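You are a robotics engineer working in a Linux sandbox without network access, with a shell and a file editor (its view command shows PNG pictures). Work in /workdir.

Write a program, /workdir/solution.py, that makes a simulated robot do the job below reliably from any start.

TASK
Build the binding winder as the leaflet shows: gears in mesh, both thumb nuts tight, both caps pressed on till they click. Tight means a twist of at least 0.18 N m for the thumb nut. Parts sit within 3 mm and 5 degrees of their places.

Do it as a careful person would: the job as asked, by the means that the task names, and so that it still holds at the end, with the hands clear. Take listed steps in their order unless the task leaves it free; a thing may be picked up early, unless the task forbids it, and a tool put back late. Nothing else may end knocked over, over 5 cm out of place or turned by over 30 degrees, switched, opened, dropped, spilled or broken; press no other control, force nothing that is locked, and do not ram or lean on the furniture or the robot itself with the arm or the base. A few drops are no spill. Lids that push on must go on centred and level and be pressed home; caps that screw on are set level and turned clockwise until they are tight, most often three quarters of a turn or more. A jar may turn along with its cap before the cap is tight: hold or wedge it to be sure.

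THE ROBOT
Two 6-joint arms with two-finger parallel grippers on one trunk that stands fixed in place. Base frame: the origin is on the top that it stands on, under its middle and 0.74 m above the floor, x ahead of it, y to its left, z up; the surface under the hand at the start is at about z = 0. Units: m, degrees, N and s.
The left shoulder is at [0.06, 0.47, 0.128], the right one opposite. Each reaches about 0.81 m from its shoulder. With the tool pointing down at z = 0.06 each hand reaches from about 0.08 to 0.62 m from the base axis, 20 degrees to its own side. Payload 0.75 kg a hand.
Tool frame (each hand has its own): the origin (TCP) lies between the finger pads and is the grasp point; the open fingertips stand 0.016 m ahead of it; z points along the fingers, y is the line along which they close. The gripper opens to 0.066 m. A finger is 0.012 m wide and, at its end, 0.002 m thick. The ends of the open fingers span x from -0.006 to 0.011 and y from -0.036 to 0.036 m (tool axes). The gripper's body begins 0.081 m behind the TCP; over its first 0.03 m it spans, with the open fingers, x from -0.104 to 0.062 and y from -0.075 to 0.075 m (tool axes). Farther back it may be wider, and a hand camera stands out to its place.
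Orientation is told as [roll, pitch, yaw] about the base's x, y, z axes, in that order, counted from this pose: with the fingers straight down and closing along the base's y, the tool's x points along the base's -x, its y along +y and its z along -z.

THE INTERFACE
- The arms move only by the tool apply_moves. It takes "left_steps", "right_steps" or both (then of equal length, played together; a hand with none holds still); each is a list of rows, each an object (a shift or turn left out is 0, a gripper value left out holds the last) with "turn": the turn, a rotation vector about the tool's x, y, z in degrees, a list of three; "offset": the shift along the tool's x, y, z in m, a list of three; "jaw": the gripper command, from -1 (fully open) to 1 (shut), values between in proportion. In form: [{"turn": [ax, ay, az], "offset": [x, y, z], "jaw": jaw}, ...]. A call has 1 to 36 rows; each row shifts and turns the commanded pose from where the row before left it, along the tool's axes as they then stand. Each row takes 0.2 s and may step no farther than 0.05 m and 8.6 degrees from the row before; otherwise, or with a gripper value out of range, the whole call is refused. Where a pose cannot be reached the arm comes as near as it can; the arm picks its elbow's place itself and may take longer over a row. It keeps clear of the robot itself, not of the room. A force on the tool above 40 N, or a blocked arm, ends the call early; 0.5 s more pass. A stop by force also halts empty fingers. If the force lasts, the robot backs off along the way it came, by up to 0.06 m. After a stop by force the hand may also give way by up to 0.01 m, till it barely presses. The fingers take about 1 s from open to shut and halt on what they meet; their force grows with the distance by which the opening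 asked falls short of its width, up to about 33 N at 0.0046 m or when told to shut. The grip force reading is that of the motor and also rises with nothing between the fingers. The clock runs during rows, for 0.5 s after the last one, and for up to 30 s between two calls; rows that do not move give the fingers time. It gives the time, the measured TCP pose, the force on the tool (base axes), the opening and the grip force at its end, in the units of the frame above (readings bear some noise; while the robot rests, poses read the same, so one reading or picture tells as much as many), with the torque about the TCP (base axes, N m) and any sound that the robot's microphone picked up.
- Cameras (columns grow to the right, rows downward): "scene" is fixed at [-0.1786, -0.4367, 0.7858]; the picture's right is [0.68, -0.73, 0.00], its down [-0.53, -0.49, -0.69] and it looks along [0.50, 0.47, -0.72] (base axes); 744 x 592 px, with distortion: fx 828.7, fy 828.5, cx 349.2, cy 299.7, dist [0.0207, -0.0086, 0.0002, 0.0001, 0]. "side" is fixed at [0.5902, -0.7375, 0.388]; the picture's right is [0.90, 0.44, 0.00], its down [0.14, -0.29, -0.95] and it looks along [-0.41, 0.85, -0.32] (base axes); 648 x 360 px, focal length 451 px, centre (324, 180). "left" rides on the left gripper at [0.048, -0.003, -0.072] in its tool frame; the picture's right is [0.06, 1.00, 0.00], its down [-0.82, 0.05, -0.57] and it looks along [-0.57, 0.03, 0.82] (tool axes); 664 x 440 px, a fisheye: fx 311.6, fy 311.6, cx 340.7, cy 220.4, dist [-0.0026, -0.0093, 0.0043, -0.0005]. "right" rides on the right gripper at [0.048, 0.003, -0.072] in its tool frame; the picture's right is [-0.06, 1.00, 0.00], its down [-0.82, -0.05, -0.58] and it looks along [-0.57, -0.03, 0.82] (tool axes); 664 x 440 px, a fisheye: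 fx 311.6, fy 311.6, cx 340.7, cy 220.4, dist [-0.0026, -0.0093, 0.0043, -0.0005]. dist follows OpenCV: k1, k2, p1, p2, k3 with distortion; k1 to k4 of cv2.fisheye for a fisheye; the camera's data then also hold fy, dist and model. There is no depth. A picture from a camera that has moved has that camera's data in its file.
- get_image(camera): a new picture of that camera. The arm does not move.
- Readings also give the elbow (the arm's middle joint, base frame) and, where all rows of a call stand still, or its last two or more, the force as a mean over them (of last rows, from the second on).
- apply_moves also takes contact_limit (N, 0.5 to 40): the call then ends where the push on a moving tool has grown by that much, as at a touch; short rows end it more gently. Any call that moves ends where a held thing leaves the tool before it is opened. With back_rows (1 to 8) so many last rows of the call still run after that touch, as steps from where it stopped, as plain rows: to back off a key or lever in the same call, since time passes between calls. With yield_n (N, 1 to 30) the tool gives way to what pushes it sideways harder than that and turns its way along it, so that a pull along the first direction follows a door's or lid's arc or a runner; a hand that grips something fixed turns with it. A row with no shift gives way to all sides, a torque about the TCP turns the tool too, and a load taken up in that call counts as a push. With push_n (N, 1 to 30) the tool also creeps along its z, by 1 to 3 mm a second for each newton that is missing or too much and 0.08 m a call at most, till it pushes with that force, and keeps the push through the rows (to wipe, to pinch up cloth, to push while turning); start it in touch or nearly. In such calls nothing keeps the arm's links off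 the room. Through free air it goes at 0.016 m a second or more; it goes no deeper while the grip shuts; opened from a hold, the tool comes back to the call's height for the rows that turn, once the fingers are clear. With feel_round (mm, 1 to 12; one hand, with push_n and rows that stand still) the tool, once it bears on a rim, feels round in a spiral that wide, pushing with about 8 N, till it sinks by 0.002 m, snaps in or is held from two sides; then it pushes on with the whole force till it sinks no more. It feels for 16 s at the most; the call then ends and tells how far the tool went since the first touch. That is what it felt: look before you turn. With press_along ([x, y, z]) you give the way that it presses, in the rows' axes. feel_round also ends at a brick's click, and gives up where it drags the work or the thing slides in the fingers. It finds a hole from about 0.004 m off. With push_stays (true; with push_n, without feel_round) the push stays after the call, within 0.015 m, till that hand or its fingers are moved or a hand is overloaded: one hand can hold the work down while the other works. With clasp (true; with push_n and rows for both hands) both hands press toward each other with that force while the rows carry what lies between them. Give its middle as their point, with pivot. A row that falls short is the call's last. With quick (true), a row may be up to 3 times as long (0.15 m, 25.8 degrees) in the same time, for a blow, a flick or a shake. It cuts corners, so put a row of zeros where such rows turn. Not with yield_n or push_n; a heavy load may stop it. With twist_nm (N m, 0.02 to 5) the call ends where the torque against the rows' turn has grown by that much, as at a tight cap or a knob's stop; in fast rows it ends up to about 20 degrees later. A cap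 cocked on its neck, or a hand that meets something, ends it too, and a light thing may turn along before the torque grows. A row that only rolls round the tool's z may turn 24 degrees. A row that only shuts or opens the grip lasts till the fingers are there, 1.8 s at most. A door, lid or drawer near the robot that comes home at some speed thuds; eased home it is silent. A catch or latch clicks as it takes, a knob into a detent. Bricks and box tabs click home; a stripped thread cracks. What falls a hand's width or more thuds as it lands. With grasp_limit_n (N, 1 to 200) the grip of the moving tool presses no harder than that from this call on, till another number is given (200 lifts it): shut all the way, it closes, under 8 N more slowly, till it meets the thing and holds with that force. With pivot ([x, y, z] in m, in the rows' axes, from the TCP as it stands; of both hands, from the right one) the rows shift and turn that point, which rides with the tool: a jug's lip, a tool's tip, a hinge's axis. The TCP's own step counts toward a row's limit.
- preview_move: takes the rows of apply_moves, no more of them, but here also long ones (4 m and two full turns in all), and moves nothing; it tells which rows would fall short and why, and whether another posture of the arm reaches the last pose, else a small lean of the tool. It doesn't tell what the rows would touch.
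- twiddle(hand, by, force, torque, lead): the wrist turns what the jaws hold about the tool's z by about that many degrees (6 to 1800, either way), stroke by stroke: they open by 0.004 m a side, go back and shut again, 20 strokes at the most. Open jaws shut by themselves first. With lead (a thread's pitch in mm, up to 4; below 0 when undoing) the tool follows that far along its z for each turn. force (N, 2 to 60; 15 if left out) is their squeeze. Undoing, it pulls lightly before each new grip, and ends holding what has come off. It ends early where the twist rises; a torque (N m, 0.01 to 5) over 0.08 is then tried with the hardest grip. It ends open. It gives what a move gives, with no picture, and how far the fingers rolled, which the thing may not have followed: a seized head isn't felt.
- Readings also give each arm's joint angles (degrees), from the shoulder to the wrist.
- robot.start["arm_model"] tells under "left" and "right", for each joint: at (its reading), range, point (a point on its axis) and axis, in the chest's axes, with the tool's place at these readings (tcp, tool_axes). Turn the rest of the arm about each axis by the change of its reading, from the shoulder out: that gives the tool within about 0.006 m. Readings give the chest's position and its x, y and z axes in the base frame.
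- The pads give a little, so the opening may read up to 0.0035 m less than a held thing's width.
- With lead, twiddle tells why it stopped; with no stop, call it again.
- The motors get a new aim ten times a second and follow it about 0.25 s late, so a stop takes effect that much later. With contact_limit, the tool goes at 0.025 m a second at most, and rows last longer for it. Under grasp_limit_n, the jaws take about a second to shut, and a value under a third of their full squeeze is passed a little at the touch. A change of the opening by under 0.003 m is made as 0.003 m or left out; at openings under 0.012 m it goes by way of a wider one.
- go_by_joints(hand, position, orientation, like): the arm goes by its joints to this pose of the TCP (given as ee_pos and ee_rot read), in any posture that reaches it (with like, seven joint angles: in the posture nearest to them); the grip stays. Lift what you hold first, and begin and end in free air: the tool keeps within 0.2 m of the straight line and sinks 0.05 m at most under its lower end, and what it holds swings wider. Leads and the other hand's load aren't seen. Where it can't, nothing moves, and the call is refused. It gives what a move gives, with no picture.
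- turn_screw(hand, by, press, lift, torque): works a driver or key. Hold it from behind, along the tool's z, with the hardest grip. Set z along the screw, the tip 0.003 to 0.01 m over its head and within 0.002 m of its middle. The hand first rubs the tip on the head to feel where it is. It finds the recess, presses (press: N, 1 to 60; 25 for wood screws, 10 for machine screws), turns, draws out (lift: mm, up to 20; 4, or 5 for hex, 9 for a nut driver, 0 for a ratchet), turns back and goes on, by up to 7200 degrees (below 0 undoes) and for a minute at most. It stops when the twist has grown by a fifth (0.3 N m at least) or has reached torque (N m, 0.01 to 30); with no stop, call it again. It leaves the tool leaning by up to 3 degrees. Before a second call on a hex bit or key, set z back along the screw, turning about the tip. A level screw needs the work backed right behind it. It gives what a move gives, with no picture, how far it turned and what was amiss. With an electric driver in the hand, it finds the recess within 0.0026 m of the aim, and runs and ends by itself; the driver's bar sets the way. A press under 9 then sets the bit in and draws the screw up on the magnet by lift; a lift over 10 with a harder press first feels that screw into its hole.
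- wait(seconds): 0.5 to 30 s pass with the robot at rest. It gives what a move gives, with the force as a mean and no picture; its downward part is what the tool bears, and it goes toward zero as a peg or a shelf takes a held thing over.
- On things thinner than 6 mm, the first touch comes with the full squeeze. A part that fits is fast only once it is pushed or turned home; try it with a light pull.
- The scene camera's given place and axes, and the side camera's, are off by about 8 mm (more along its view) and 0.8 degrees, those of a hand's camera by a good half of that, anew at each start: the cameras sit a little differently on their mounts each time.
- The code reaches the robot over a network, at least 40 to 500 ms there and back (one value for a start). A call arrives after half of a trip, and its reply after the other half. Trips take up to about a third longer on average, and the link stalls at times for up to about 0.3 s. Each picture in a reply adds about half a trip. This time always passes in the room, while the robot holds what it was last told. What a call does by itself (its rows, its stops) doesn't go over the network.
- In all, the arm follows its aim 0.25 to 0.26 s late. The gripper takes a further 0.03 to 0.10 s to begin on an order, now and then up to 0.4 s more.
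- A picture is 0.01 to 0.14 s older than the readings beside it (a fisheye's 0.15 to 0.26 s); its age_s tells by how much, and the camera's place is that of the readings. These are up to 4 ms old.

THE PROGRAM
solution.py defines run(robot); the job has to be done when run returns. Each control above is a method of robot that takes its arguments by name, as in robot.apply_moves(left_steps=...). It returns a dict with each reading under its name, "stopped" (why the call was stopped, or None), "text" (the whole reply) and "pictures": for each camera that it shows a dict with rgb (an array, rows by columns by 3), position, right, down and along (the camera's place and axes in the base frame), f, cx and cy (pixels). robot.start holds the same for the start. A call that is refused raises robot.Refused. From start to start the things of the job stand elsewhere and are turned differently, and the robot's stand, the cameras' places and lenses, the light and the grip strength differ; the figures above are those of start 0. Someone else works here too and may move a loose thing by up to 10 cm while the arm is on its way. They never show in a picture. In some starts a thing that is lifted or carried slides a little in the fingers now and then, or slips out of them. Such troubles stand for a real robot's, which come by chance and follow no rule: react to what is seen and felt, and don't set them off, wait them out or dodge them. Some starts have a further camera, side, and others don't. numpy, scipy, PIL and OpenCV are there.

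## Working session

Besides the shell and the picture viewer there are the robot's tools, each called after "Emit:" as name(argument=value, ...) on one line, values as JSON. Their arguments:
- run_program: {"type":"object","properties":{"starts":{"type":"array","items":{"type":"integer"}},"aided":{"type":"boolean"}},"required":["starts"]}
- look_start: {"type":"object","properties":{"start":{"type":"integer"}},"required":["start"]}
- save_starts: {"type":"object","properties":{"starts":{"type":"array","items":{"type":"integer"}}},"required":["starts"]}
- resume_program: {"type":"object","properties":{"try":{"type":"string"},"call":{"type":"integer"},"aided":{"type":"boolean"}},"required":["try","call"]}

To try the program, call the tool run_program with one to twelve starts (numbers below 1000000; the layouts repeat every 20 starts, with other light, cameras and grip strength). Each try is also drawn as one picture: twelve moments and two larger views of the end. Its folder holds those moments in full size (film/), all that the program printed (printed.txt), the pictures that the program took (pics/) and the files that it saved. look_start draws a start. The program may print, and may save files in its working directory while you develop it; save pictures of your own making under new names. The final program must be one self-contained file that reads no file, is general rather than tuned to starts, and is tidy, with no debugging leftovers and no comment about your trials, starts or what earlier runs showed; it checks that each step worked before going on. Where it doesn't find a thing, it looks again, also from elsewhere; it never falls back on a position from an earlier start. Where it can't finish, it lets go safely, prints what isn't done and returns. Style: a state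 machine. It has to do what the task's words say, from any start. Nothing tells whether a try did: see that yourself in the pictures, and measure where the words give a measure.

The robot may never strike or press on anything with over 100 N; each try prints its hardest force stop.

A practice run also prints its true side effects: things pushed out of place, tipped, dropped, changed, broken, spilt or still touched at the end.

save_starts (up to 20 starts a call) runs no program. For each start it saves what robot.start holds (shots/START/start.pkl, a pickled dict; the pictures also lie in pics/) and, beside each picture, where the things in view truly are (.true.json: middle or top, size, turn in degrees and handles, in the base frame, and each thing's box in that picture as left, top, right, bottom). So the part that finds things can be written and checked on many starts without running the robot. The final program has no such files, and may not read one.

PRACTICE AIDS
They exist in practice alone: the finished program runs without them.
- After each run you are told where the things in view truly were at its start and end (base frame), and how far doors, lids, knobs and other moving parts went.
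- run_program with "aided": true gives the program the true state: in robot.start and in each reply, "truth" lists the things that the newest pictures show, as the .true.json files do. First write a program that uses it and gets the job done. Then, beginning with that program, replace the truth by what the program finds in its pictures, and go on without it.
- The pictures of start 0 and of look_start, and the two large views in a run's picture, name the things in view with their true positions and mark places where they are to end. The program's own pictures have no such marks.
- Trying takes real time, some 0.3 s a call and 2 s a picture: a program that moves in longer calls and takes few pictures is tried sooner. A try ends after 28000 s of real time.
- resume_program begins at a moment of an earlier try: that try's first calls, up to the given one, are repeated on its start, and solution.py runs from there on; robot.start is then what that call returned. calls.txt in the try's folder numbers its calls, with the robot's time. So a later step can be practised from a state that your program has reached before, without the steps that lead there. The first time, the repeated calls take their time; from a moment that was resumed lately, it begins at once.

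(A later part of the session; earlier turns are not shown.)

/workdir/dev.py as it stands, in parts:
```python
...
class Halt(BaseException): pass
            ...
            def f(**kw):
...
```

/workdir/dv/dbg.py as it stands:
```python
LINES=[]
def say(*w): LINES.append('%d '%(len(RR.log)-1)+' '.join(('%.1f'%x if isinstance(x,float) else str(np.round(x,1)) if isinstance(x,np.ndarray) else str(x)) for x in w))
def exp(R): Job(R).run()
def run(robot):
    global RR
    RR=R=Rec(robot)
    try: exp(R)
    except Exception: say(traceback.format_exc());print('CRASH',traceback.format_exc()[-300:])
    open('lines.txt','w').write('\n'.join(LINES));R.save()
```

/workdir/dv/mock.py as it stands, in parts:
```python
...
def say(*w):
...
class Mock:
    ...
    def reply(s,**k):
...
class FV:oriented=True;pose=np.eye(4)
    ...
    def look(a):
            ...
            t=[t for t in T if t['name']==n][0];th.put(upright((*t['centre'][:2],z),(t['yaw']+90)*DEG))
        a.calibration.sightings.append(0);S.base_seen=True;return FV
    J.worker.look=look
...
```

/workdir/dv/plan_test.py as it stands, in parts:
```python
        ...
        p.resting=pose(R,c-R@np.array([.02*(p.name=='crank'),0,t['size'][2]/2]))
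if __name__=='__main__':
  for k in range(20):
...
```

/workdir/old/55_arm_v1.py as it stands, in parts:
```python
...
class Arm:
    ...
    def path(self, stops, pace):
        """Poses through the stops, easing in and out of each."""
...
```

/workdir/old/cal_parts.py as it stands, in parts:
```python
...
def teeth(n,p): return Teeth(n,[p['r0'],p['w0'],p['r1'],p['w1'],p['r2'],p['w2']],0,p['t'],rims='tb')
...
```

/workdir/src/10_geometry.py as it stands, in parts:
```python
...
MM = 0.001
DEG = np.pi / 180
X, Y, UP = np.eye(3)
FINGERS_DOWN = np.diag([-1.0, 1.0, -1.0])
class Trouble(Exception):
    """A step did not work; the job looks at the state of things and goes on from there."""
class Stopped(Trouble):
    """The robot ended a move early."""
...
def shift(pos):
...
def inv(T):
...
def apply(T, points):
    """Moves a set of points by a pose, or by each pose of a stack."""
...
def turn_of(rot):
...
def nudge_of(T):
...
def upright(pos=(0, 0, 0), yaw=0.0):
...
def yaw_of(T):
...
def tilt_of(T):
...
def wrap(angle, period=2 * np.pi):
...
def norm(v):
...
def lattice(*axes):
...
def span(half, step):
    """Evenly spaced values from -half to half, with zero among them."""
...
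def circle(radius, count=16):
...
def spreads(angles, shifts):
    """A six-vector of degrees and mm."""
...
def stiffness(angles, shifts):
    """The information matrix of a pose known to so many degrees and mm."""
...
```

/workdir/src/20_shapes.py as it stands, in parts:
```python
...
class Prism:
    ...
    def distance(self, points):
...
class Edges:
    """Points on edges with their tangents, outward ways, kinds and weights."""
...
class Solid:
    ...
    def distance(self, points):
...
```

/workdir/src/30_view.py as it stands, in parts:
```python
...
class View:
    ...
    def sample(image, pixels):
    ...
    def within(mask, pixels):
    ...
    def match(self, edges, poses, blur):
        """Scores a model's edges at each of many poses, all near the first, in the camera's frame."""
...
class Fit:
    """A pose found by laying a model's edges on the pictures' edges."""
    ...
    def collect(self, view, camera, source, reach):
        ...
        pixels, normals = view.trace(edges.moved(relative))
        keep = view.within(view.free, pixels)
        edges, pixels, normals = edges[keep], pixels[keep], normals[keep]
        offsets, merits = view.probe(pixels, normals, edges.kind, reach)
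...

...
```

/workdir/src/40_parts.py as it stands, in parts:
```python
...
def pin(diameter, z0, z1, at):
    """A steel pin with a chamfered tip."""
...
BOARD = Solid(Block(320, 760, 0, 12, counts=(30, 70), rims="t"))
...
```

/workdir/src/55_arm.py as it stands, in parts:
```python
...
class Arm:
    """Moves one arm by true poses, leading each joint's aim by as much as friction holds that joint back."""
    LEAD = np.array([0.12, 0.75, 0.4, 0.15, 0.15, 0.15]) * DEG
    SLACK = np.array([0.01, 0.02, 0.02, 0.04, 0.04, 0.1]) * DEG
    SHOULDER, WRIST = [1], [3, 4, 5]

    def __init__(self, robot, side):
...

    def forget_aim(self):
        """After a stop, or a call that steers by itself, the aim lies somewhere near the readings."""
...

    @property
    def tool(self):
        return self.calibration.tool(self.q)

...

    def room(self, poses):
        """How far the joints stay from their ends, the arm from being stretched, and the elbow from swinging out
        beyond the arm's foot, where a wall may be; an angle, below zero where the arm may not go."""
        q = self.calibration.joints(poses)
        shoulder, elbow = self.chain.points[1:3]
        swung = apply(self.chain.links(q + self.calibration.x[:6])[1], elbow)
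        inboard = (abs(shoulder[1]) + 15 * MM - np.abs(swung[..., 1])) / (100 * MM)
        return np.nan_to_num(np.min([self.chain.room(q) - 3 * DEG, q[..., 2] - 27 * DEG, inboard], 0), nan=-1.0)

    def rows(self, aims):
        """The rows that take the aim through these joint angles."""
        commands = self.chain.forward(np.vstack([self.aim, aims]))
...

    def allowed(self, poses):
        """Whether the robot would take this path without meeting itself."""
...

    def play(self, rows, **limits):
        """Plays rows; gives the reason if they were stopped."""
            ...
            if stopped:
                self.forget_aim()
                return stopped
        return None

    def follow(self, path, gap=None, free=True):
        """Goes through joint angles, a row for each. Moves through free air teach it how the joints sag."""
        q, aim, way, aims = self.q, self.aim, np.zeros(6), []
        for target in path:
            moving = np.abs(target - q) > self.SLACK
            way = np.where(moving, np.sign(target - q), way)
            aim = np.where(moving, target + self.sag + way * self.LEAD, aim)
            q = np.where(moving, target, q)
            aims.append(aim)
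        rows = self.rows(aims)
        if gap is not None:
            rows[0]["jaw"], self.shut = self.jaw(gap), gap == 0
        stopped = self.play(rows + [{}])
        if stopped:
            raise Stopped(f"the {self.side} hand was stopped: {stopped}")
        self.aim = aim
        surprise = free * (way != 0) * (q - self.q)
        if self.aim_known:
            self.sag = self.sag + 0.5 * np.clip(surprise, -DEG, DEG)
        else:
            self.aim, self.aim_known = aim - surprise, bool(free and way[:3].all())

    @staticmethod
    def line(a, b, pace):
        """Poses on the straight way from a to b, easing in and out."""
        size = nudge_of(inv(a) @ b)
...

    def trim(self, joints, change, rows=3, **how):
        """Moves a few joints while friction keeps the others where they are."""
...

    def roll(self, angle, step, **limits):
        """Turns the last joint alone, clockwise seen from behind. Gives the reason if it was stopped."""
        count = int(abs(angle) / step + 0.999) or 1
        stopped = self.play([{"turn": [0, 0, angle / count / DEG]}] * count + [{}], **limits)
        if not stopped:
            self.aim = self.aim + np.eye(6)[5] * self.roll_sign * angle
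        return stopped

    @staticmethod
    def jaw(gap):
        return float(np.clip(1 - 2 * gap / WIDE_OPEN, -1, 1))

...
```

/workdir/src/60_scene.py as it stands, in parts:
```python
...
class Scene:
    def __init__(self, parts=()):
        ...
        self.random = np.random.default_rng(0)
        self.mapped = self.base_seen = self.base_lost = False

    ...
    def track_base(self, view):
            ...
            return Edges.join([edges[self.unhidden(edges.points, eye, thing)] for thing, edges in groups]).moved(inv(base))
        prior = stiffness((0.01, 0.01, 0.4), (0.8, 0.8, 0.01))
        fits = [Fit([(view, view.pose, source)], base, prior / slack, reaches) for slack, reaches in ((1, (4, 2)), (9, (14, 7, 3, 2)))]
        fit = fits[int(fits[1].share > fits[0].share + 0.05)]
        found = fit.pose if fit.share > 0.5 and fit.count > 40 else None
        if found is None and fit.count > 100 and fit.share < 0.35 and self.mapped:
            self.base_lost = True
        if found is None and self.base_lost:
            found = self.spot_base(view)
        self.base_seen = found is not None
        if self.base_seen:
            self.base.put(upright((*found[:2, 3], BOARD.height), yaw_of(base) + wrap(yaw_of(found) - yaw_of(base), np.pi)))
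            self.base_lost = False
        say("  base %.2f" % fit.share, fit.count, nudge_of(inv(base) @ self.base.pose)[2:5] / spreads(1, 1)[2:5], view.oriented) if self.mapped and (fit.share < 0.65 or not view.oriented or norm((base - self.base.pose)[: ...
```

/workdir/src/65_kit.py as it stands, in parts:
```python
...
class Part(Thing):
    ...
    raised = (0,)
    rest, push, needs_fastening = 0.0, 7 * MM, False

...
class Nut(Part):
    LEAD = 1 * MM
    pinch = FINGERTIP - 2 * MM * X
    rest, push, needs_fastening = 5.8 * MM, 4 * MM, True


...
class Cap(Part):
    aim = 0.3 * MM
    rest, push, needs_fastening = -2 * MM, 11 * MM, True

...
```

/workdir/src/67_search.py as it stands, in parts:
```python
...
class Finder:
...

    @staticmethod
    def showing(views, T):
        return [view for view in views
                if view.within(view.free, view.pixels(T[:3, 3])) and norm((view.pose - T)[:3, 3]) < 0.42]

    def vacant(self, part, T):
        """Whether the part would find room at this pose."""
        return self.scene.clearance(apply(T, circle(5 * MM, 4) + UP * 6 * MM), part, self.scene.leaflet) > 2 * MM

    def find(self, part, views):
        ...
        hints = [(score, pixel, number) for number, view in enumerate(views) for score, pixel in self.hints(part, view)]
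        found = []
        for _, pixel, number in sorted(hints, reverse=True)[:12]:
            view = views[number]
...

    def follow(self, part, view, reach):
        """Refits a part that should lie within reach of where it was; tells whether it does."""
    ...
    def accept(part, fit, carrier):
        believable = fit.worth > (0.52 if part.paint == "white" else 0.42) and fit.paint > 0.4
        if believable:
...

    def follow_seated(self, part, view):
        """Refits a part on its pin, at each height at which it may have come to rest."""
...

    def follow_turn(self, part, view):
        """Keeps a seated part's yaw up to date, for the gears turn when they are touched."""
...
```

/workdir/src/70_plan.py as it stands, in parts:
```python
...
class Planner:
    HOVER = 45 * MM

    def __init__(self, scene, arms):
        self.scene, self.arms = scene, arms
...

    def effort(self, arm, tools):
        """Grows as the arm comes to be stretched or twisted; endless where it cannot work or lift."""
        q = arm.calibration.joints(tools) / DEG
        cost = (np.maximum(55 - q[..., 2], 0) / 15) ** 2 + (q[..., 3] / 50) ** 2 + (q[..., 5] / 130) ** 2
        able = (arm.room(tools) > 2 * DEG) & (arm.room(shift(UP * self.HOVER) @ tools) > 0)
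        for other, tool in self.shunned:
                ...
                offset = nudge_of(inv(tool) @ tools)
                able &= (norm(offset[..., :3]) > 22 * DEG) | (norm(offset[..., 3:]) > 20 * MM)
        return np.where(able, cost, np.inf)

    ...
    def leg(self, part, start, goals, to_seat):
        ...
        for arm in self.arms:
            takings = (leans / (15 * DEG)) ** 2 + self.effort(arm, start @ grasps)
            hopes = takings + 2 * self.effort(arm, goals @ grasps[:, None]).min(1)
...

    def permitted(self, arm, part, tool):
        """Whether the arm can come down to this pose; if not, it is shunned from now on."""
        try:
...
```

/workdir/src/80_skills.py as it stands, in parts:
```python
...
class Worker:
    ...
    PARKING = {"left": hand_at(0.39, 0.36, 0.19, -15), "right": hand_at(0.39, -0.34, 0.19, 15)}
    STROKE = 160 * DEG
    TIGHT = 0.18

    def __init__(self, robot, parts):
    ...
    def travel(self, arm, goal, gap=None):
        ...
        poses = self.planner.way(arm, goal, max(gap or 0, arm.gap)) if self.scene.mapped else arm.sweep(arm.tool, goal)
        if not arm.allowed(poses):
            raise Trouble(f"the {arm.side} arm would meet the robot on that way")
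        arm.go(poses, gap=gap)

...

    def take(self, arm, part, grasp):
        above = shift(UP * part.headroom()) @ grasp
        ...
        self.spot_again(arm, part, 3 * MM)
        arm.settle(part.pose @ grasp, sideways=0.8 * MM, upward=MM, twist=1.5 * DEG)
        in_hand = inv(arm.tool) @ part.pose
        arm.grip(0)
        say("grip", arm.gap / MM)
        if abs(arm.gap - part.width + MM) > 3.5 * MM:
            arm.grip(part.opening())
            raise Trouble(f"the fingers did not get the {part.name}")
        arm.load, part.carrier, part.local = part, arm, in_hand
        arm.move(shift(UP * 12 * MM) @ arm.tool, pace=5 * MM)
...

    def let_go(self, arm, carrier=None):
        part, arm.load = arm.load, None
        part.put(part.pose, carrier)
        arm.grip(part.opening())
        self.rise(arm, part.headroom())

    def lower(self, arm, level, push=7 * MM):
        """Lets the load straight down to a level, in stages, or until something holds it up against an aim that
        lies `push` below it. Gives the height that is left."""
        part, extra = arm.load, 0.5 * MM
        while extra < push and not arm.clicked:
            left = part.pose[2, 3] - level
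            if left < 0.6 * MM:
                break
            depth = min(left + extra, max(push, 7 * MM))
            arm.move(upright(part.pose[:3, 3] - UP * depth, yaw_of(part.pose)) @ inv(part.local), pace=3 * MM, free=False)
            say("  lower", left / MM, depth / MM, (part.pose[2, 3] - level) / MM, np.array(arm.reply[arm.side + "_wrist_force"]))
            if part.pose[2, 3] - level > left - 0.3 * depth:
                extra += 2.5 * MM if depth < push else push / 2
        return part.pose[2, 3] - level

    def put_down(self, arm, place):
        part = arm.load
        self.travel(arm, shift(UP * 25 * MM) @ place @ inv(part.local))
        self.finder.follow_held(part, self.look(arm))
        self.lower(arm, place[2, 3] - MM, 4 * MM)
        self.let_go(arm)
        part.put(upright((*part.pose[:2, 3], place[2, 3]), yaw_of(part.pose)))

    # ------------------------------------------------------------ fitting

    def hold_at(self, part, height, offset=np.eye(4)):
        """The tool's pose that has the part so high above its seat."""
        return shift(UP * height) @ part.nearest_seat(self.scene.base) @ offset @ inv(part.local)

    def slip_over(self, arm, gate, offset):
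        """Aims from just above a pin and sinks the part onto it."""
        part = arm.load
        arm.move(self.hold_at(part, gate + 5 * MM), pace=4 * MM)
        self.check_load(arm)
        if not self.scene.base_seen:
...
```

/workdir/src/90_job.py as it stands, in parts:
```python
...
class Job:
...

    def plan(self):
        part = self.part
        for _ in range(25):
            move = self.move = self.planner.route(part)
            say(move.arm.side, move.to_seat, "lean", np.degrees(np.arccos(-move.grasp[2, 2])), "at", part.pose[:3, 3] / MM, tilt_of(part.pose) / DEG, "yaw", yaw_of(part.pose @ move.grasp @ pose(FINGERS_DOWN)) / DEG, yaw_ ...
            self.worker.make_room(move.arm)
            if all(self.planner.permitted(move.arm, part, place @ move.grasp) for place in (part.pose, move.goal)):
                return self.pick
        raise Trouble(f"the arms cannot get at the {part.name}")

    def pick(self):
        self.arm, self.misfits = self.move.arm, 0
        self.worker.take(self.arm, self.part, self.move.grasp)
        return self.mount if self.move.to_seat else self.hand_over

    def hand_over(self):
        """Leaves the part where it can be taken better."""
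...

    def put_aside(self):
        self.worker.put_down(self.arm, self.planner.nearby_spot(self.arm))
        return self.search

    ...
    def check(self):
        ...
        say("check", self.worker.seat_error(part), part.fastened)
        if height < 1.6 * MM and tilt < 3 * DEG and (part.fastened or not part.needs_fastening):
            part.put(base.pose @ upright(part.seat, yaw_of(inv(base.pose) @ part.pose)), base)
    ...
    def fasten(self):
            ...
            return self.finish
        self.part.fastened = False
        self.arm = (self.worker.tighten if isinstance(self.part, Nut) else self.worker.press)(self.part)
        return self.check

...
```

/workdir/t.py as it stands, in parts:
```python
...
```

View /workdir/o.png

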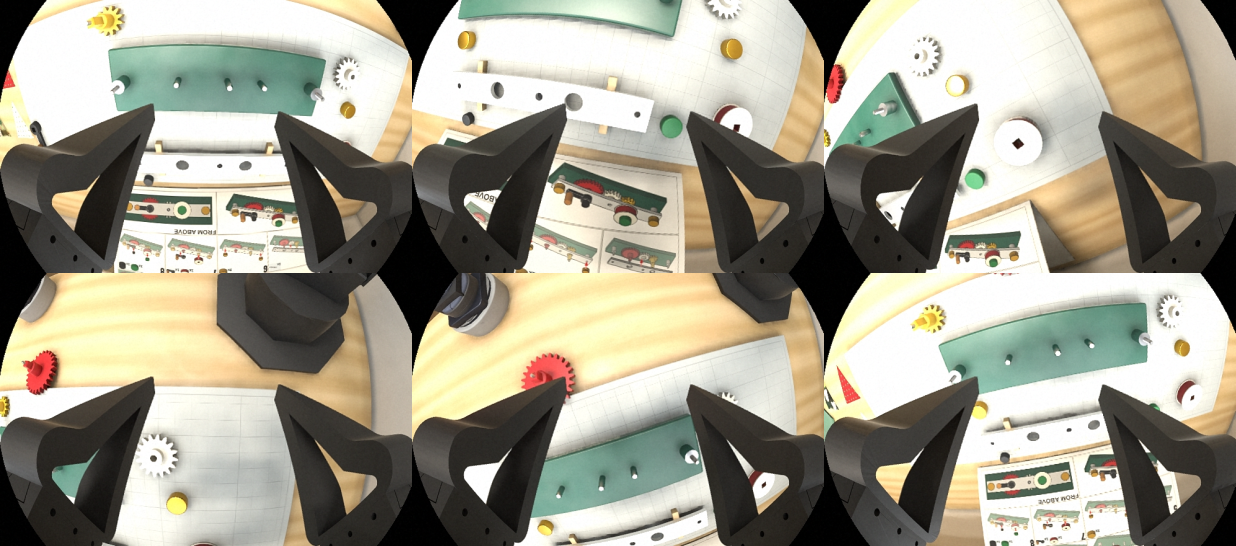

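```bash
cd /workdir; cp -r src src_run011; cat > patch1.py <<'E'
import re
def sub(f,a,b,n=1):
    s=open('src/'+f).read()
    assert s.count(a)>=1,(f,a[:60])
    open('src/'+f,'w').write(s.replace(a,b) if n==0 else s.replace(a,b,n))
def between(f,a,b,new):
    s=open('src/'+f).read();i=s.index(a);j=s.index(b,i) if b else len(s)
    open('src/'+f,'w').write(s[:i]+new+s[j:])
if __name__=='__main__':
    A='55_arm.py'
    sub(A,'''    LEAD = np.array([0.12, 0.75, 0.4, 0.15, 0.15, 0.15]) * DEG
''','''    LEAD = np.array([0.12, 0.75, 0.3, 0.15, 0.15, 0.15]) * DEG
''')
    sub(A,'''    SHOULDER, WRIST = [1], [3, 4, 5]
''','''    SHOULDER, ELBOW, WRIST = 1, 2, [3, 4, 5]
    SHOULDER_SPRING, ELBOW_SPRING = 265, 227
    WAIST_STOP = 76 * DEG
''')
    between(A,'    def forget_aim','    @property\n    def tool','')
    between(A,'    def room(self, poses)','    def rows(','''    def room(self, poses):
        """How far the joints stay from their ends, and the arm from being stretched, from the trunk and from swinging
        its elbow out beyond its foot, where a wall may be; an angle, below zero where the arm may not go."""
        q = self.calibration.joints(poses)
        shoulder, elbow = self.chain.points[1:3]
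        swung = apply(self.chain.links(q + self.calibration.x[:6])[1], elbow)
        inboard = (abs(shoulder[1]) + 15 * MM - np.abs(swung[..., 1])) / (100 * MM)
        margins = self.chain.room(q) - 3 * DEG, q[..., 2] - 27 * DEG, 3 * (self.WAIST_STOP - np.abs(q[..., 0])), inboard
        return np.nan_to_num(np.min(margins, 0), nan=-1.0)

''')
    between(A,'    def allowed(','    def play(','')
    sub(A,'''                self.forget_aim()
''','''                self.aim, self.aim_known = self.q, False
''')
    between(A,'    def follow(','    @staticmethod\n    def line','''    def follow(self, path, gap=None, free=True):
        """Goes through joint angles, a row for each. Moves through free air teach it how the joints sag."""
        q, way, aims = self.q, np.zeros(6), []
        aim = q + self.sag if free else self.aim
        rate = np.where(np.abs(path[-1] - q) > 2 * DEG, 0.8, 0.5)
        for target in path:
            moving = np.abs(target - q) > self.SLACK
            way = np.where(moving, np.sign(target - q), way)
            aim = np.where(moving, target + self.sag + way * self.LEAD, aim)
            q = np.where(moving, target, q)
            aims.append(aim)
        rows = self.rows(aims)
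        if gap is not None:
            rows[0]["jaw"], self.shut = self.jaw(gap), gap == 0
        stopped = self.play(rows + [{}])
        if stopped:
            raise Stopped(f"the {self.side} hand was stopped: {stopped}")
        self.aim = aim
        surprise = free * (way != 0) * (q - self.q)
        if self.aim_known:
            self.sag = self.sag + rate * np.clip(surprise, -DEG, DEG)
        else:
            self.aim, self.aim_known = aim - surprise, bool(free and way[:3].all())

''')
    between(A,'    def trim(','    @property\n    def rolled','''    def trim(self, joints, changes, **how):
        """Moves a few joints, by a row for each of the changes, while friction keeps the others where they are."""
        steps = np.zeros((len(changes), 6))
        steps[:, joints] = changes
        self.follow(self.q + steps, **how)

    def sink(self, point, depth, **how):
        """Lowers a point by the shoulder alone, which keeps it on a known line."""
        self.trim(self.SHOULDER, np.linspace(0.2, 1, 5) * -depth / self.slopes(point)[2, self.SHOULDER], **how)

    def sinking_way(self, point):
        way = self.slopes(point)[:3, self.SHOULDER]
        return -way / way[2]

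    def bear(self, point, force):
        """Presses a point straight down by winding up the shoulder, and the elbow where its friction would give."""
        joints = [self.SHOULDER, self.ELBOW]
        torques = -self.slopes(point)[2, joints] * (force, max(force - 5, 0.5))
        self.trim(joints, np.linspace(0.25, 1, 4)[:, None] * torques / (self.SHOULDER_SPRING, self.ELBOW_SPRING), free=False)

    def relax(self):
        self.follow(self.q[None])

    def settle(self, tool, point=FINGERTIP, sideways=0.5 * MM, upward=1.2 * MM, twist=0.6 * DEG, run_up=DEG):
        """Corrects until a point that rides with the tool has come to its place. The last bit is done by the wrist,
        in one quick step after a run-up, for its joints stick in small steps."""
        for leeway in np.linspace(1, 2, 12):
            miss = apply(tool, point) - apply(self.tool, point)
            askew = turn_of(tool[:3, :3] @ self.tool[:3, :3].T)
            say("   settle", miss / MM, askew / DEG)
            if norm(askew[:2]) > 1.3 * DEG * leeway or max(norm(miss[:2]), abs(miss[2])) > 4 * MM:
                self.move(tool, pace=2 * MM)
            elif abs(miss[2]) > upward * leeway:
                self.sink(point, -miss[2])
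            elif norm(miss[:2]) > sideways * leeway or abs(askew[2]) > twist * leeway:
                slopes = self.slopes(point)[np.ix_([0, 1, 3], self.WRIST)]
                step = np.linalg.solve(slopes, np.r_[miss[:2], askew[2]])
                step *= norm((slopes * step).T / (sideways, sideways, twist)) > 0.6
                back = -np.sign(step) * run_up * (np.abs(step) < 1.2 * DEG)
                self.trim(self.WRIST, [back, back, step])
            else:
                break

''')
    V='30_view.py'
    sub(V,'''        keep = view.within(view.free, pixels)
''','''        washed_out = (edges.kind == Edges.LINE) & (view.sample(view.rgb, pixels).min(-1) > 249)
        keep = view.within(view.free, pixels) & ~washed_out
''')
    S='60_scene.py'
    sub(S,'self.mapped = self.base_seen = self.base_lost = False','self.mapped = self.base_lost = False')
    between(S,'        prior = stiffness((0.01, 0.01, 0.4), (0.8, 0.8, 0.01))',None,'''        prior = stiffness((0.01, 0.01, 0.4), (0.8, 0.8, 0.01))
        fit = Fit([(view, view.pose, source)], base, prior, (4, 2))
        if fit.count < 40:
            return
        fits = [Fit([(view, view.pose, source)], base, prior / 9, (14, 7, 3, 2))]
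        if max(fit.share, fits[0].share) < 0.7:
            offsets = lattice(span(4, 1), span(14, 2), span(14, 2), (0,))
            offsets = offsets[np.argsort(norm(offsets))]
            guesses = base @ upright(offsets[:, 1:] * MM, offsets[:, 0] * DEG)
            guess = guesses[np.argmax(view.match(fit.edges[::2], inv(view.pose) @ guesses, 2))]
            fits.append(Fit([(view, view.pose, source)], guess, prior / 9, (6, 3, 2)))
        fit = max([fit] + [other for other in fits if other.share > fit.share + 0.05], key=lambda fit: fit.share)
        found = fit.pose if fit.share > 0.5 else None
        if found is None and self.mapped and (self.base_lost or fit.count > 100 and fit.share < 0.35):
            found = self.spot_base(view)
            self.base_lost = found is None
        if found is not None:
            found = upright((*found[:2, 3], BOARD.height), yaw_of(base) + wrap(yaw_of(found) - yaw_of(base), np.pi))
            moved = norm(apply(found, BASE.prisms[0].points) - apply(base, BASE.prisms[0].points)).max()
            if moved > 2.5 * MM or BASE.distance(apply(inv(base), view.pose[:3, 3])) < 0.16 or not self.mapped:
                self.base.put(found)
            self.base_lost = False
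        say("  base %.2f" % fit.share, fit.count, nudge_of(inv(base) @ self.base.pose)[2:5] / spreads(1, 1)[2:5], view.oriented) if self.mapped and (fit.share < 0.65 or not view.oriented or norm((base - self.base.pose)[:3, 3]) > 0.5 * MM) else 0
''')
    K='65_kit.py'
    sub(K,'rest, push, needs_fastening = 0.0, 7 * MM, False','rest, push, needs_fastening = 0.0, 8, False')
    sub(K,'''    LEAD = 1 * MM
    pinch = FINGERTIP - 2 * MM * X
    rest, push, needs_fastening = 5.8 * MM, 4 * MM, True
''','''    pinch = FINGERTIP * UP
    rest, push, needs_fastening = 5.8 * MM, 4, True

    def stops(self):
        return {*np.linspace(0, self.rest, 4), *self.gates}
''')
    sub(K,'rest, push, needs_fastening = -2 * MM, 11 * MM, True','rest, push, needs_fastening = -2 * MM, 24, True')
    F='67_search.py'
    sub(F,'''        """Whether the part would find room at this pose."""
        return self.scene.clearance(apply(T, circle(5 * MM, 4) + UP * 6 * MM), part, self.scene.leaflet) > 2 * MM
''','''        """Whether the part would find room at this pose, and is not one of the leaflet's drawings."""
        leaflet = self.scene.leaflet
        _, aside, ahead = apply(inv(leaflet.pose), T[:3, 3])
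        if ahead < -10 * MM and abs(aside) < LEAFLET.prisms[0].half[1]:
            return False
        return self.scene.clearance(apply(T, circle(5 * MM, 4) + UP * 6 * MM), part, leaflet) > 2 * MM
''')
    sub(F,'''        found = []
        for _, pixel''','''        found, of_seat = [], self.showing(views, self.scene.base.pose @ shift(part.seat))
        if part.last_seen is not None and of_seat:
            found = [fit for fit in self.on_pin(part, of_seat, part.last_seen) if fit.paint > 0.4 and fit.worth > 0.55]
        for _, pixel''')
    sub(F,'''believable = fit.worth > (0.52 if part.paint == "white" else 0.42) and fit.paint > 0.4''',
      '''believable = fit.worth > (0.7 if fit.paint < 0.4 else 0.52 if part.paint == "white" else 0.42)''')
    between(F,'    def follow_seated','    def follow_turn','''    def on_pin(self, part, views, last):
        """Fits at each height at which the part may have come to rest on its pin, turned as it last was."""
        base = self.scene.base.pose
        starts = [base @ upright(part.seat + UP * height, yaw_of(inv(base) @ last)) for height in part.stops()]
        return [self.fit(part, views, start, stiffness((0.4, 0.4, 4), (0.6, 0.6, 0.1))) for start in starts]

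    def follow_seated(self, part, view):
        """Refits a part on its pin; in doubt it is as high as the hand felt it to be."""
        fits = self.on_pin(part, [view], part.pose)
        fit = max(fits, key=lambda fit: fit.worth + 0.1 * (abs(fit.pose[2, 3] - part.pose[2, 3]) < 1.5 * MM))
        say("on pin", *("%.0f:%.2f" % (h / MM, f.worth) for h, f in zip(part.stops(), fits)), "p%.1f" % fit.paint)
        return self.accept(part, fit, self.scene.base) and part.over_seat(self.scene.base)

''')
    P='70_plan.py'
    sub(P,'''                able &= (norm(offset[..., :3]) > 22 * DEG) | (norm(offset[..., 3:]) > 20 * MM)
''','''                cost = cost + 8 * ((norm(offset[..., :3]) < 22 * DEG) & (norm(offset[..., 3:]) < 20 * MM))
''')
    sub(P,'''"""Grows as the arm comes to be stretched or twisted; endless where it cannot work or lift."""''',
      '''"""Grows as the arm comes to be stretched or twisted, and near poses that have failed it; endless where it
        cannot work or lift."""''')
    between(P,'\n    def permitted',None,'')
    W='80_skills.py'
    sub(W,'''        if not arm.allowed(poses):
            raise Trouble(f"the {arm.side} arm would meet the robot on that way")
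''','')
    sub(W,'''    STROKE = 160 * DEG
    TIGHT = 0.18
''','''    STROKE = 160 * DEG
    SNUG, TIGHT = 0.15, (0.25, 0.25, 0.22, 0.22, 0.2, 0.2, 0.2, 0.2)
''')
    sub(W,'''        arm.settle(part.pose @ grasp, sideways=0.8 * MM, upward=MM, twist=1.5 * DEG)
        in_hand = inv(arm.tool) @ part.pose
        arm.grip(0)
        say("grip", arm.gap / MM)
        if abs(arm.gap - part.width + MM) > 3.5 * MM:
            arm.grip(part.opening())
            raise Trouble(f"the fingers did not get the {part.name}")
''','''        arm.settle(part.pose @ grasp, sideways=1.3 * MM, upward=MM, twist=1.5 * DEG, run_up=0)
        in_hand = inv(arm.tool) @ part.pose
        self.close_on(arm, part)
''')
    sub(W,'''    def take(self''','''    @staticmethod
    def close_on(arm, part):
        arm.grip(0)
        say("grip", arm.gap / MM) if arm.load or not isinstance(part, Nut) else 0
        if abs(arm.gap - part.width + MM) > 3.5 * MM:
            arm.grip(part.opening())
            raise Trouble(f"the fingers did not get the {part.name}")

    def take(self''')
    between(W,'    def let_go(',None,'''    def let_go(self, arm, carrier=None):
        part, arm.load = arm.load, None
        part.put(part.pose, carrier)
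        arm.relax()
        arm.grip(part.opening())
        self.rise(arm, part.headroom())

    def lower(self, arm, goal, most):
        """Lets the load down to a pose in stages, and bears on it with up to `most` newtons where it sticks."""
        part, force = arm.load, 0
        while force <= most and not arm.clicked:
            left = part.pose[2, 3] - goal[2, 3]
            if left < 0.6 * MM:
                break
            if force:
                arm.bear(part.local[:3, 3], force)
            else:
                arm.move(shift(UP * max(left - 7 * MM, 0)) @ goal @ inv(part.local), pace=3 * MM, free=False)
            say("  lower", left / MM, force, (part.pose - goal)[:3, 3] / MM, np.array(arm.reply[arm.side + "_wrist_force"]))
            force = 0 if part.pose[2, 3] - goal[2, 3] < left - 3 * MM else force + 4

    def put_down(self, arm, place):
        part = arm.load
        self.travel(arm, shift(UP * 25 * MM) @ place @ inv(part.local))
        self.finder.follow_held(part, self.look(arm))
        self.lower(arm, shift(-UP * MM) @ place, 4)
        self.let_go(arm)
        part.put(upright((*part.pose[:2, 3], place[2, 3]), yaw_of(part.pose)))

    # ------------------------------------------------------------ fitting

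    def above_seat(self, part, height, offset=np.eye(4)):
        return shift(UP * height) @ part.nearest_seat(self.scene.base) @ offset

    def aim_at_pin(self, arm, gate, offset):
        """Holds the part just above the tip of its pin."""
        part = arm.load
        arm.move(self.above_seat(part, gate + 4 * MM) @ inv(part.local), pace=4 * MM)
        self.check_load(arm)
        if self.scene.base_lost:
            raise Trouble("the base is not where it was")
        foot = part.local[:3, 3]
        goal = shift(-3 * MM * arm.sinking_way(foot)) @ self.above_seat(part, gate, offset)
        arm.settle(goal @ inv(part.local), foot, sideways=part.aim, twist=part.twist)
        say("aimed", self.seat_error(part))

    def aim_at_teeth(self, arm, gate, offset):
        """Turns a gear on its axle, just above its mate's teeth."""
        part = arm.load
        self.lower(arm, self.above_seat(part, gate + 5 * MM), 4)
        arm.move(self.above_seat(part, gate + 3 * MM, offset) @ inv(part.local), pace=2 * MM, free=False)
        say("meshing", self.seat_error(part))

    def slips_over(self, arm, gate):
        """Sinks the part and leans on it lightly; tells whether it has gone past the gate."""
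        part, base = arm.load, self.scene.base

        def past():
            return arm.clicked or part.height(base) < gate - 2.4 * MM
        arm.sink(part.local[:3, 3], part.height(base) - gate + 3 * MM, free=False)
        for force in (4, 7):
            if not past():
                say("  bear", self.seat_error(part)[3:])
                arm.bear(part.local[:3, 3], force)
        say("gate", gate / MM, self.seat_error(part), "PASS" if past() and part.over_seat(base) else "MISS")
        return past() and part.over_seat(base)

    def mount(self, arm):
        """Brings the load to its seat, or as far down as it goes without being screwed."""
        part, base = arm.load, self.scene.base
        seat = self.planner.best_goal(arm, part, inv(part.local), part.seats(base))[0]
        if seat is None:
            raise Trouble(f"the {part.name} cannot be fitted with this grasp")
        self.travel(arm, shift(UP * (part.gates[0] + 18 * MM)) @ seat @ inv(part.local))
        view = self.check_load(arm)
        if part.mate:
            self.finder.vote(part.mate, [view])
        arm.clicked = False
        for number, gate in enumerate(part.gates):
            for offset in part.offsets(number):
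                (self.aim_at_teeth if number else self.aim_at_pin)(arm, gate, offset)
                if self.slips_over(arm, gate):
                    break
            else:
                raise Trouble(f"the {part.name} does not slip onto its place")
        self.lower(arm, self.above_seat(part, part.rest), part.push)
        say("seated", self.seat_error(part), arm.clicked)
        part.fastened = arm.clicked and isinstance(part, Cap)
        if not part.fastened:
            arm.relax()
            self.finder.follow_held(part, self.look(arm))
            if not part.over_seat(base) or part.height(base) > max(part.rest, 0) + 3.5 * MM:
                raise Trouble(f"the {part.name} does not go down")

    def seat_error(self, part): return nudge_of(inv(part.nearest_seat(self.scene.base)) @ part.pose) / spreads(1, 1)  # say(

    # ------------------------------------------------------------ fastening

    def grip_nut(self, arm, nut):
        """Takes a nut on its stud at a height that suits all of its travel, and keeps a light load on it."""
        self.look(arm)
        if self.scene.base_lost:
            raise Trouble("the base is not where it was")
        place = apply(self.scene.base.pose, nut.seat + UP * (nut.rest + 2 * MM))
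        tool = upright(place, yaw_of(arm.tool @ pose(FINGERS_DOWN))) @ pose(FINGERS_DOWN) @ shift(-nut.pinch)
        arm.settle(tool, nut.pinch, sideways=0.8 * MM, upward=MM, twist=5 * DEG)
        self.close_on(arm, nut)
        arm.bear(nut.pinch, 4)

    def tighten(self, nut):
        """Runs a nut down in quick strokes until it is snug, then turns it slowly until the twist says it is tight."""
        arm, tool = self.planner.from_above(nut)
        self.travel(arm, shift(UP * (nut.rest + 30 * MM)) @ tool, nut.opening())
        snug, twists = False, list(self.TIGHT)
        for _ in range(20):
            arm.roll((-25 * DEG if snug else -self.STROKE) - arm.rolled, 23 * DEG)
            self.grip_nut(arm, nut)
            begun = arm.q[5]  # say(
            if snug:
                nut.fastened = arm.roll(50 * DEG, 1.5 * DEG, twist_nm=twists.pop(0))
                say("slow", (arm.q[5] - begun) / DEG, arm.twist * 100, arm.gap / MM, nut.fastened)
                snug = nut.fastened or len(twists) % 2
                if nut.fastened:
                    arm.roll(5 * DEG, DEG)
                    say("final", (arm.q[5] - begun) / DEG, arm.twist * 100)
            else:
                snug = arm.roll(self.STROKE - arm.rolled, 15 * DEG, twist_nm=self.SNUG)
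                say("stroke", (arm.q[5] - begun) / DEG, arm.twist * 100, arm.gap / MM, snug, (apply(arm.tool, nut.pinch) - apply(self.scene.base.pose, nut.seat)) / MM)
            arm.ease()
            arm.grip(nut.opening())
            if nut.fastened or not twists:
                break
        self.rise(arm, nut.headroom())
        return arm

    def press(self, cap):
        """Pushes a cap that sits on its peg home with the shut fingers."""
        arm, tool = self.planner.from_above(cap)
        top = cap.height(self.scene.base) + cap.solid.height - cap.tips
        self.travel(arm, shift(UP * (top + 20 * MM)) @ tool, 0)
        arm.settle(shift(UP * (top + 3 * MM)) @ tool, sideways=MM, twist=5 * DEG)
        arm.clicked = False
        arm.sink(FINGERTIP, 4 * MM, free=False)
        for force in range(4, cap.push + 1, 4):
            if not arm.clicked:
                arm.bear(FINGERTIP, force)
        cap.fastened = arm.clicked
        self.rise(arm, 45 * MM)
        return arm
''')
    sub(W,'''            arm.ease()
''','''            arm.relax()
''')
    between(A,'    def roll(','    @staticmethod\n    def jaw','''    def roll(self, angle, step, **limits):
        """Turns the last joint alone, clockwise seen from behind. Tells whether the twist has stopped it."""
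        count = int(abs(angle) / step + 0.999) or 1
        stopped = self.play([{"turn": [0, 0, angle / count / DEG]}] * count + [{}], **limits)
        if not stopped:
            self.aim = self.aim + np.eye(6)[5] * self.roll_sign * angle
        elif "torque" not in stopped:
            raise Stopped(f"the {self.side} hand was stopped: {stopped}")
        return bool(stopped)

''')
    J='90_job.py'
    between(J,'    def plan(self)','    def hand_over','''    def plan(self):
        part = self.part
        move = self.move = self.planner.route(part)
        say(move.arm.side, move.to_seat, "lean", np.degrees(np.arccos(-move.grasp[2, 2])), "at", part.pose[:3, 3] / MM, tilt_of(part.pose) / DEG, "yaw", yaw_of(part.pose @ move.grasp @ pose(FINGERS_DOWN)) / DEG, yaw_of(move.goal @ move.grasp @ pose(FINGERS_DOWN)) / DEG)
        return self.pick

    def pick(self):
        self.arm, self.misfits = self.move.arm, 0
        self.planner.shunned.append((self.arm, self.part.pose @ self.move.grasp))
        self.worker.take(self.arm, self.part, self.move.grasp)
        self.planner.shunned.pop()
        return self.mount if self.move.to_seat else self.hand_over

''')
    sub(J,'''    def put_aside(self):
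''','''    def put_aside(self):
        self.planner.shunned.append((self.arm, self.move.goal @ self.move.grasp))
''')
    sub(J,'''        self.part.fastened = False
        self.arm = (self.worker.tighten if isinstance(self.part, Nut) else self.worker.press)(self.part)
''','''        part = self.part
        part.fastened = False
        self.arm = (self.worker.tighten if isinstance(part, Nut) else self.worker.press)(part)
        if part.fastened:
            part.put(self.scene.base.pose @ shift(part.seat), self.scene.base)
''')
    sub(J,'''        if height < 1.6 * MM and tilt < 3 * DEG and (part.fastened or not part.needs_fastening):''',
      '''        if height < 2.5 * MM and tilt < 3 * DEG and (part.fastened or not part.needs_fastening):''')
E
python3 patch1.py && sed -i 's/;S.base_seen=True//' dv/mock.py && cp dv/mock.py t.py && time python3 t.py "range(0,20)"
```

```text
The winder is built.
0 r0 l25 l15 l10 r0 l0 l0 r0 r0 l0 clock 713 calls 366 cpu 3
The winder is built.
1 r15 l15 l0 l0 r0 l0 l0 r15 r15 l0 clock 724 calls 367 cpu 3
The winder is built.
2 r0 l25 l15 l10 r0 l0 l0 r0 r0 l0 clock 718 calls 366 cpu 3
The winder is built.
3 r0 l0 l0 l10 r0 l0 l0 r25 r0 l0 clock 729 calls 366 cpu 3
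The winder is built.
4 r15 l15 l0 l10 l15 l0 l0 r0 r0 l0 clock 741 calls 368 cpu 3
The winder is built.
5 r15 l25 l0 l10 r0 l0 l0 r0 r0 l0 clock 733 calls 368 cpu 3
The winder is built.
6 r15 l0 l0 l10 r0 l0 l0 r0 r0 l0 clock 727 calls 370 cpu 3
The winder is built.
7 r0 l15 l0 l10 r0 l0 l0 r0 r0 l0 clock 717 calls 365 cpu 3
The winder is built.
8 r0 l15 l0 l10 r0 l0 l0 r0 l15 l0 clock 718 calls 366 cpu 3
The winder is built.
9 r15 l0 l15 l10 r0 l0 l0 r0 l0 l0 clock 731 calls 366 cpu 3
The winder is built.
10 l15 l0 l0 l0 r0 l0 l0 r15 r15 l0 clock 729 calls 370 cpu 3
The winder is built.
11 r0 l15 l0 l10 r0 l0 l0 r0 r0 l0 clock 724 calls 368 cpu 3
pick: found no free way for the left hand
The winder is built.
12 l15 l15 l15 [TROUBLE found no free way for the left hand] l15 l10 r0 l0 l0 r0 r0 l0 clock 739 calls 373 cpu 3
The winder is built.
13 r0 l15 l0 l10 r0 l0 l0 r0 r0 l0 clock 715 calls 367 cpu 3
The winder is built.
14 r0 l15 l0 l10 r0 l0 l0 r0 r0 l0 clock 730 calls 367 cpu 3
The winder is built.
15 r0 l0 l15 l10 r15 l0 l0 r0 r0 l0 clock 730 calls 366 cpu 3
The winder is built.
16 r0 l15 l0 l10 r0 l0 l0 r0 r0 l0 clock 716 calls 366 cpu 3
pick: found no free way for the right hand
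The winder is built.
17 r15 [TROUBLE found no free way for the right hand] r15 l15 l0 l10 r0 l0 l0 r0 r0 l0 clock 754 calls 376 cpu 3
The winder is built.
18 l15 l15 l0 l10 r0 l0 l0 r0 r0 l0 clock 723 calls 365 cpu 3
The winder is built.
19 r0 l15 l0 l10 l15 l0 l0 r0 r0 l0 clock 724 calls 365 cpu 3
real	1m1.302s
user	1m1.355s
sys	0m0.100s
```

```bash
cd /workdir; cat > t2.py <<'E'
from patch1 import sub,between
sub('80_skills.py','''            arm.relax()
            arm.grip(nut.opening())
''','''            arm.grip(nut.opening())
''')
P='70_plan.py'
sub(P,'def effort(self, arm, tools):','def effort(self, arm, tools, lift=UP * 45 * MM):')
sub(P,'arm.room(shift(UP * self.HOVER) @ tools) > 0','arm.room(shift(lift) @ tools) > 0')
sub(P,'''    HOVER = 45 * MM

''','')
sub(P,'self.effort(arm, start @ grasps)','self.effort(arm, start @ grasps, start[:3, 2] * part.headroom())')
E
python3 t2.py; cp dv/mock.py t.py; python3 t.py "range(20)" | grep -v built | cut -c1-90; ./build.sh dv/rec.py dv/dbg.py
```

```text
0 r0 l25 l15 l10 r0 l0 l0 r0 r0 l0 clock 704 calls 353 cpu 3
1 r15 l15 l0 l0 r0 l0 l0 r15 r15 l0 clock 705 calls 351 cpu 3
2 r0 l25 l15 l10 r0 l0 l0 r0 r0 l0 clock 703 calls 352 cpu 3
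3 r0 l0 l0 l10 r0 l0 l0 r25 r0 l0 clock 711 calls 351 cpu 3
4 r15 l15 l0 l10 l15 l0 l0 r0 r0 l0 clock 726 calls 354 cpu 3
5 r15 l25 l0 l10 r0 l0 l0 r0 r0 l0 clock 715 calls 354 cpu 3
6 r15 l0 l0 l10 r0 l0 l0 r0 r0 l0 clock 710 calls 355 cpu 3
7 r0 l15 l0 l10 r0 l0 l0 r0 r0 l0 clock 701 calls 351 cpu 3
8 r0 l15 l0 l10 r0 l0 l0 r0 l15 l0 clock 699 calls 350 cpu 3
9 r15 l0 l15 l10 r0 l0 l0 r0 l0 l0 clock 719 calls 354 cpu 3
10 l15 l0 l0 l0 r0 l0 l0 r15 r15 l0 clock 710 calls 354 cpu 3
11 r0 l15 l0 l10 r0 l0 l0 r0 r0 l0 clock 711 calls 355 cpu 3
12 l15 l15 l15 l10 r0 l0 l0 r0 r0 l0 clock 716 calls 355 cpu 3
13 r0 l15 l0 l10 r0 l0 l0 r0 r0 l0 clock 693 calls 350 cpu 3
14 r0 l15 l0 l10 r0 l0 l0 r0 r0 l0 clock 712 calls 352 cpu 3
15 r0 l0 l15 l10 r15 l0 l0 r0 r0 l0 clock 714 calls 352 cpu 3
16 r0 l15 l15 l10 r0 l0 l0 r0 r0 l0 clock 699 calls 351 cpu 3
17 r15 l15 l0 l10 r0 l0 l0 r0 r0 l0 clock 707 calls 352 cpu 3
18 l15 l15 l0 l10 r0 l0 l0 r0 r0 l0 clock 709 calls 352 cpu 3
19 r0 l15 l0 l10 l15 l0 l0 r0 r0 l0 clock 712 calls 353 cpu 3
2144 solution.py
```

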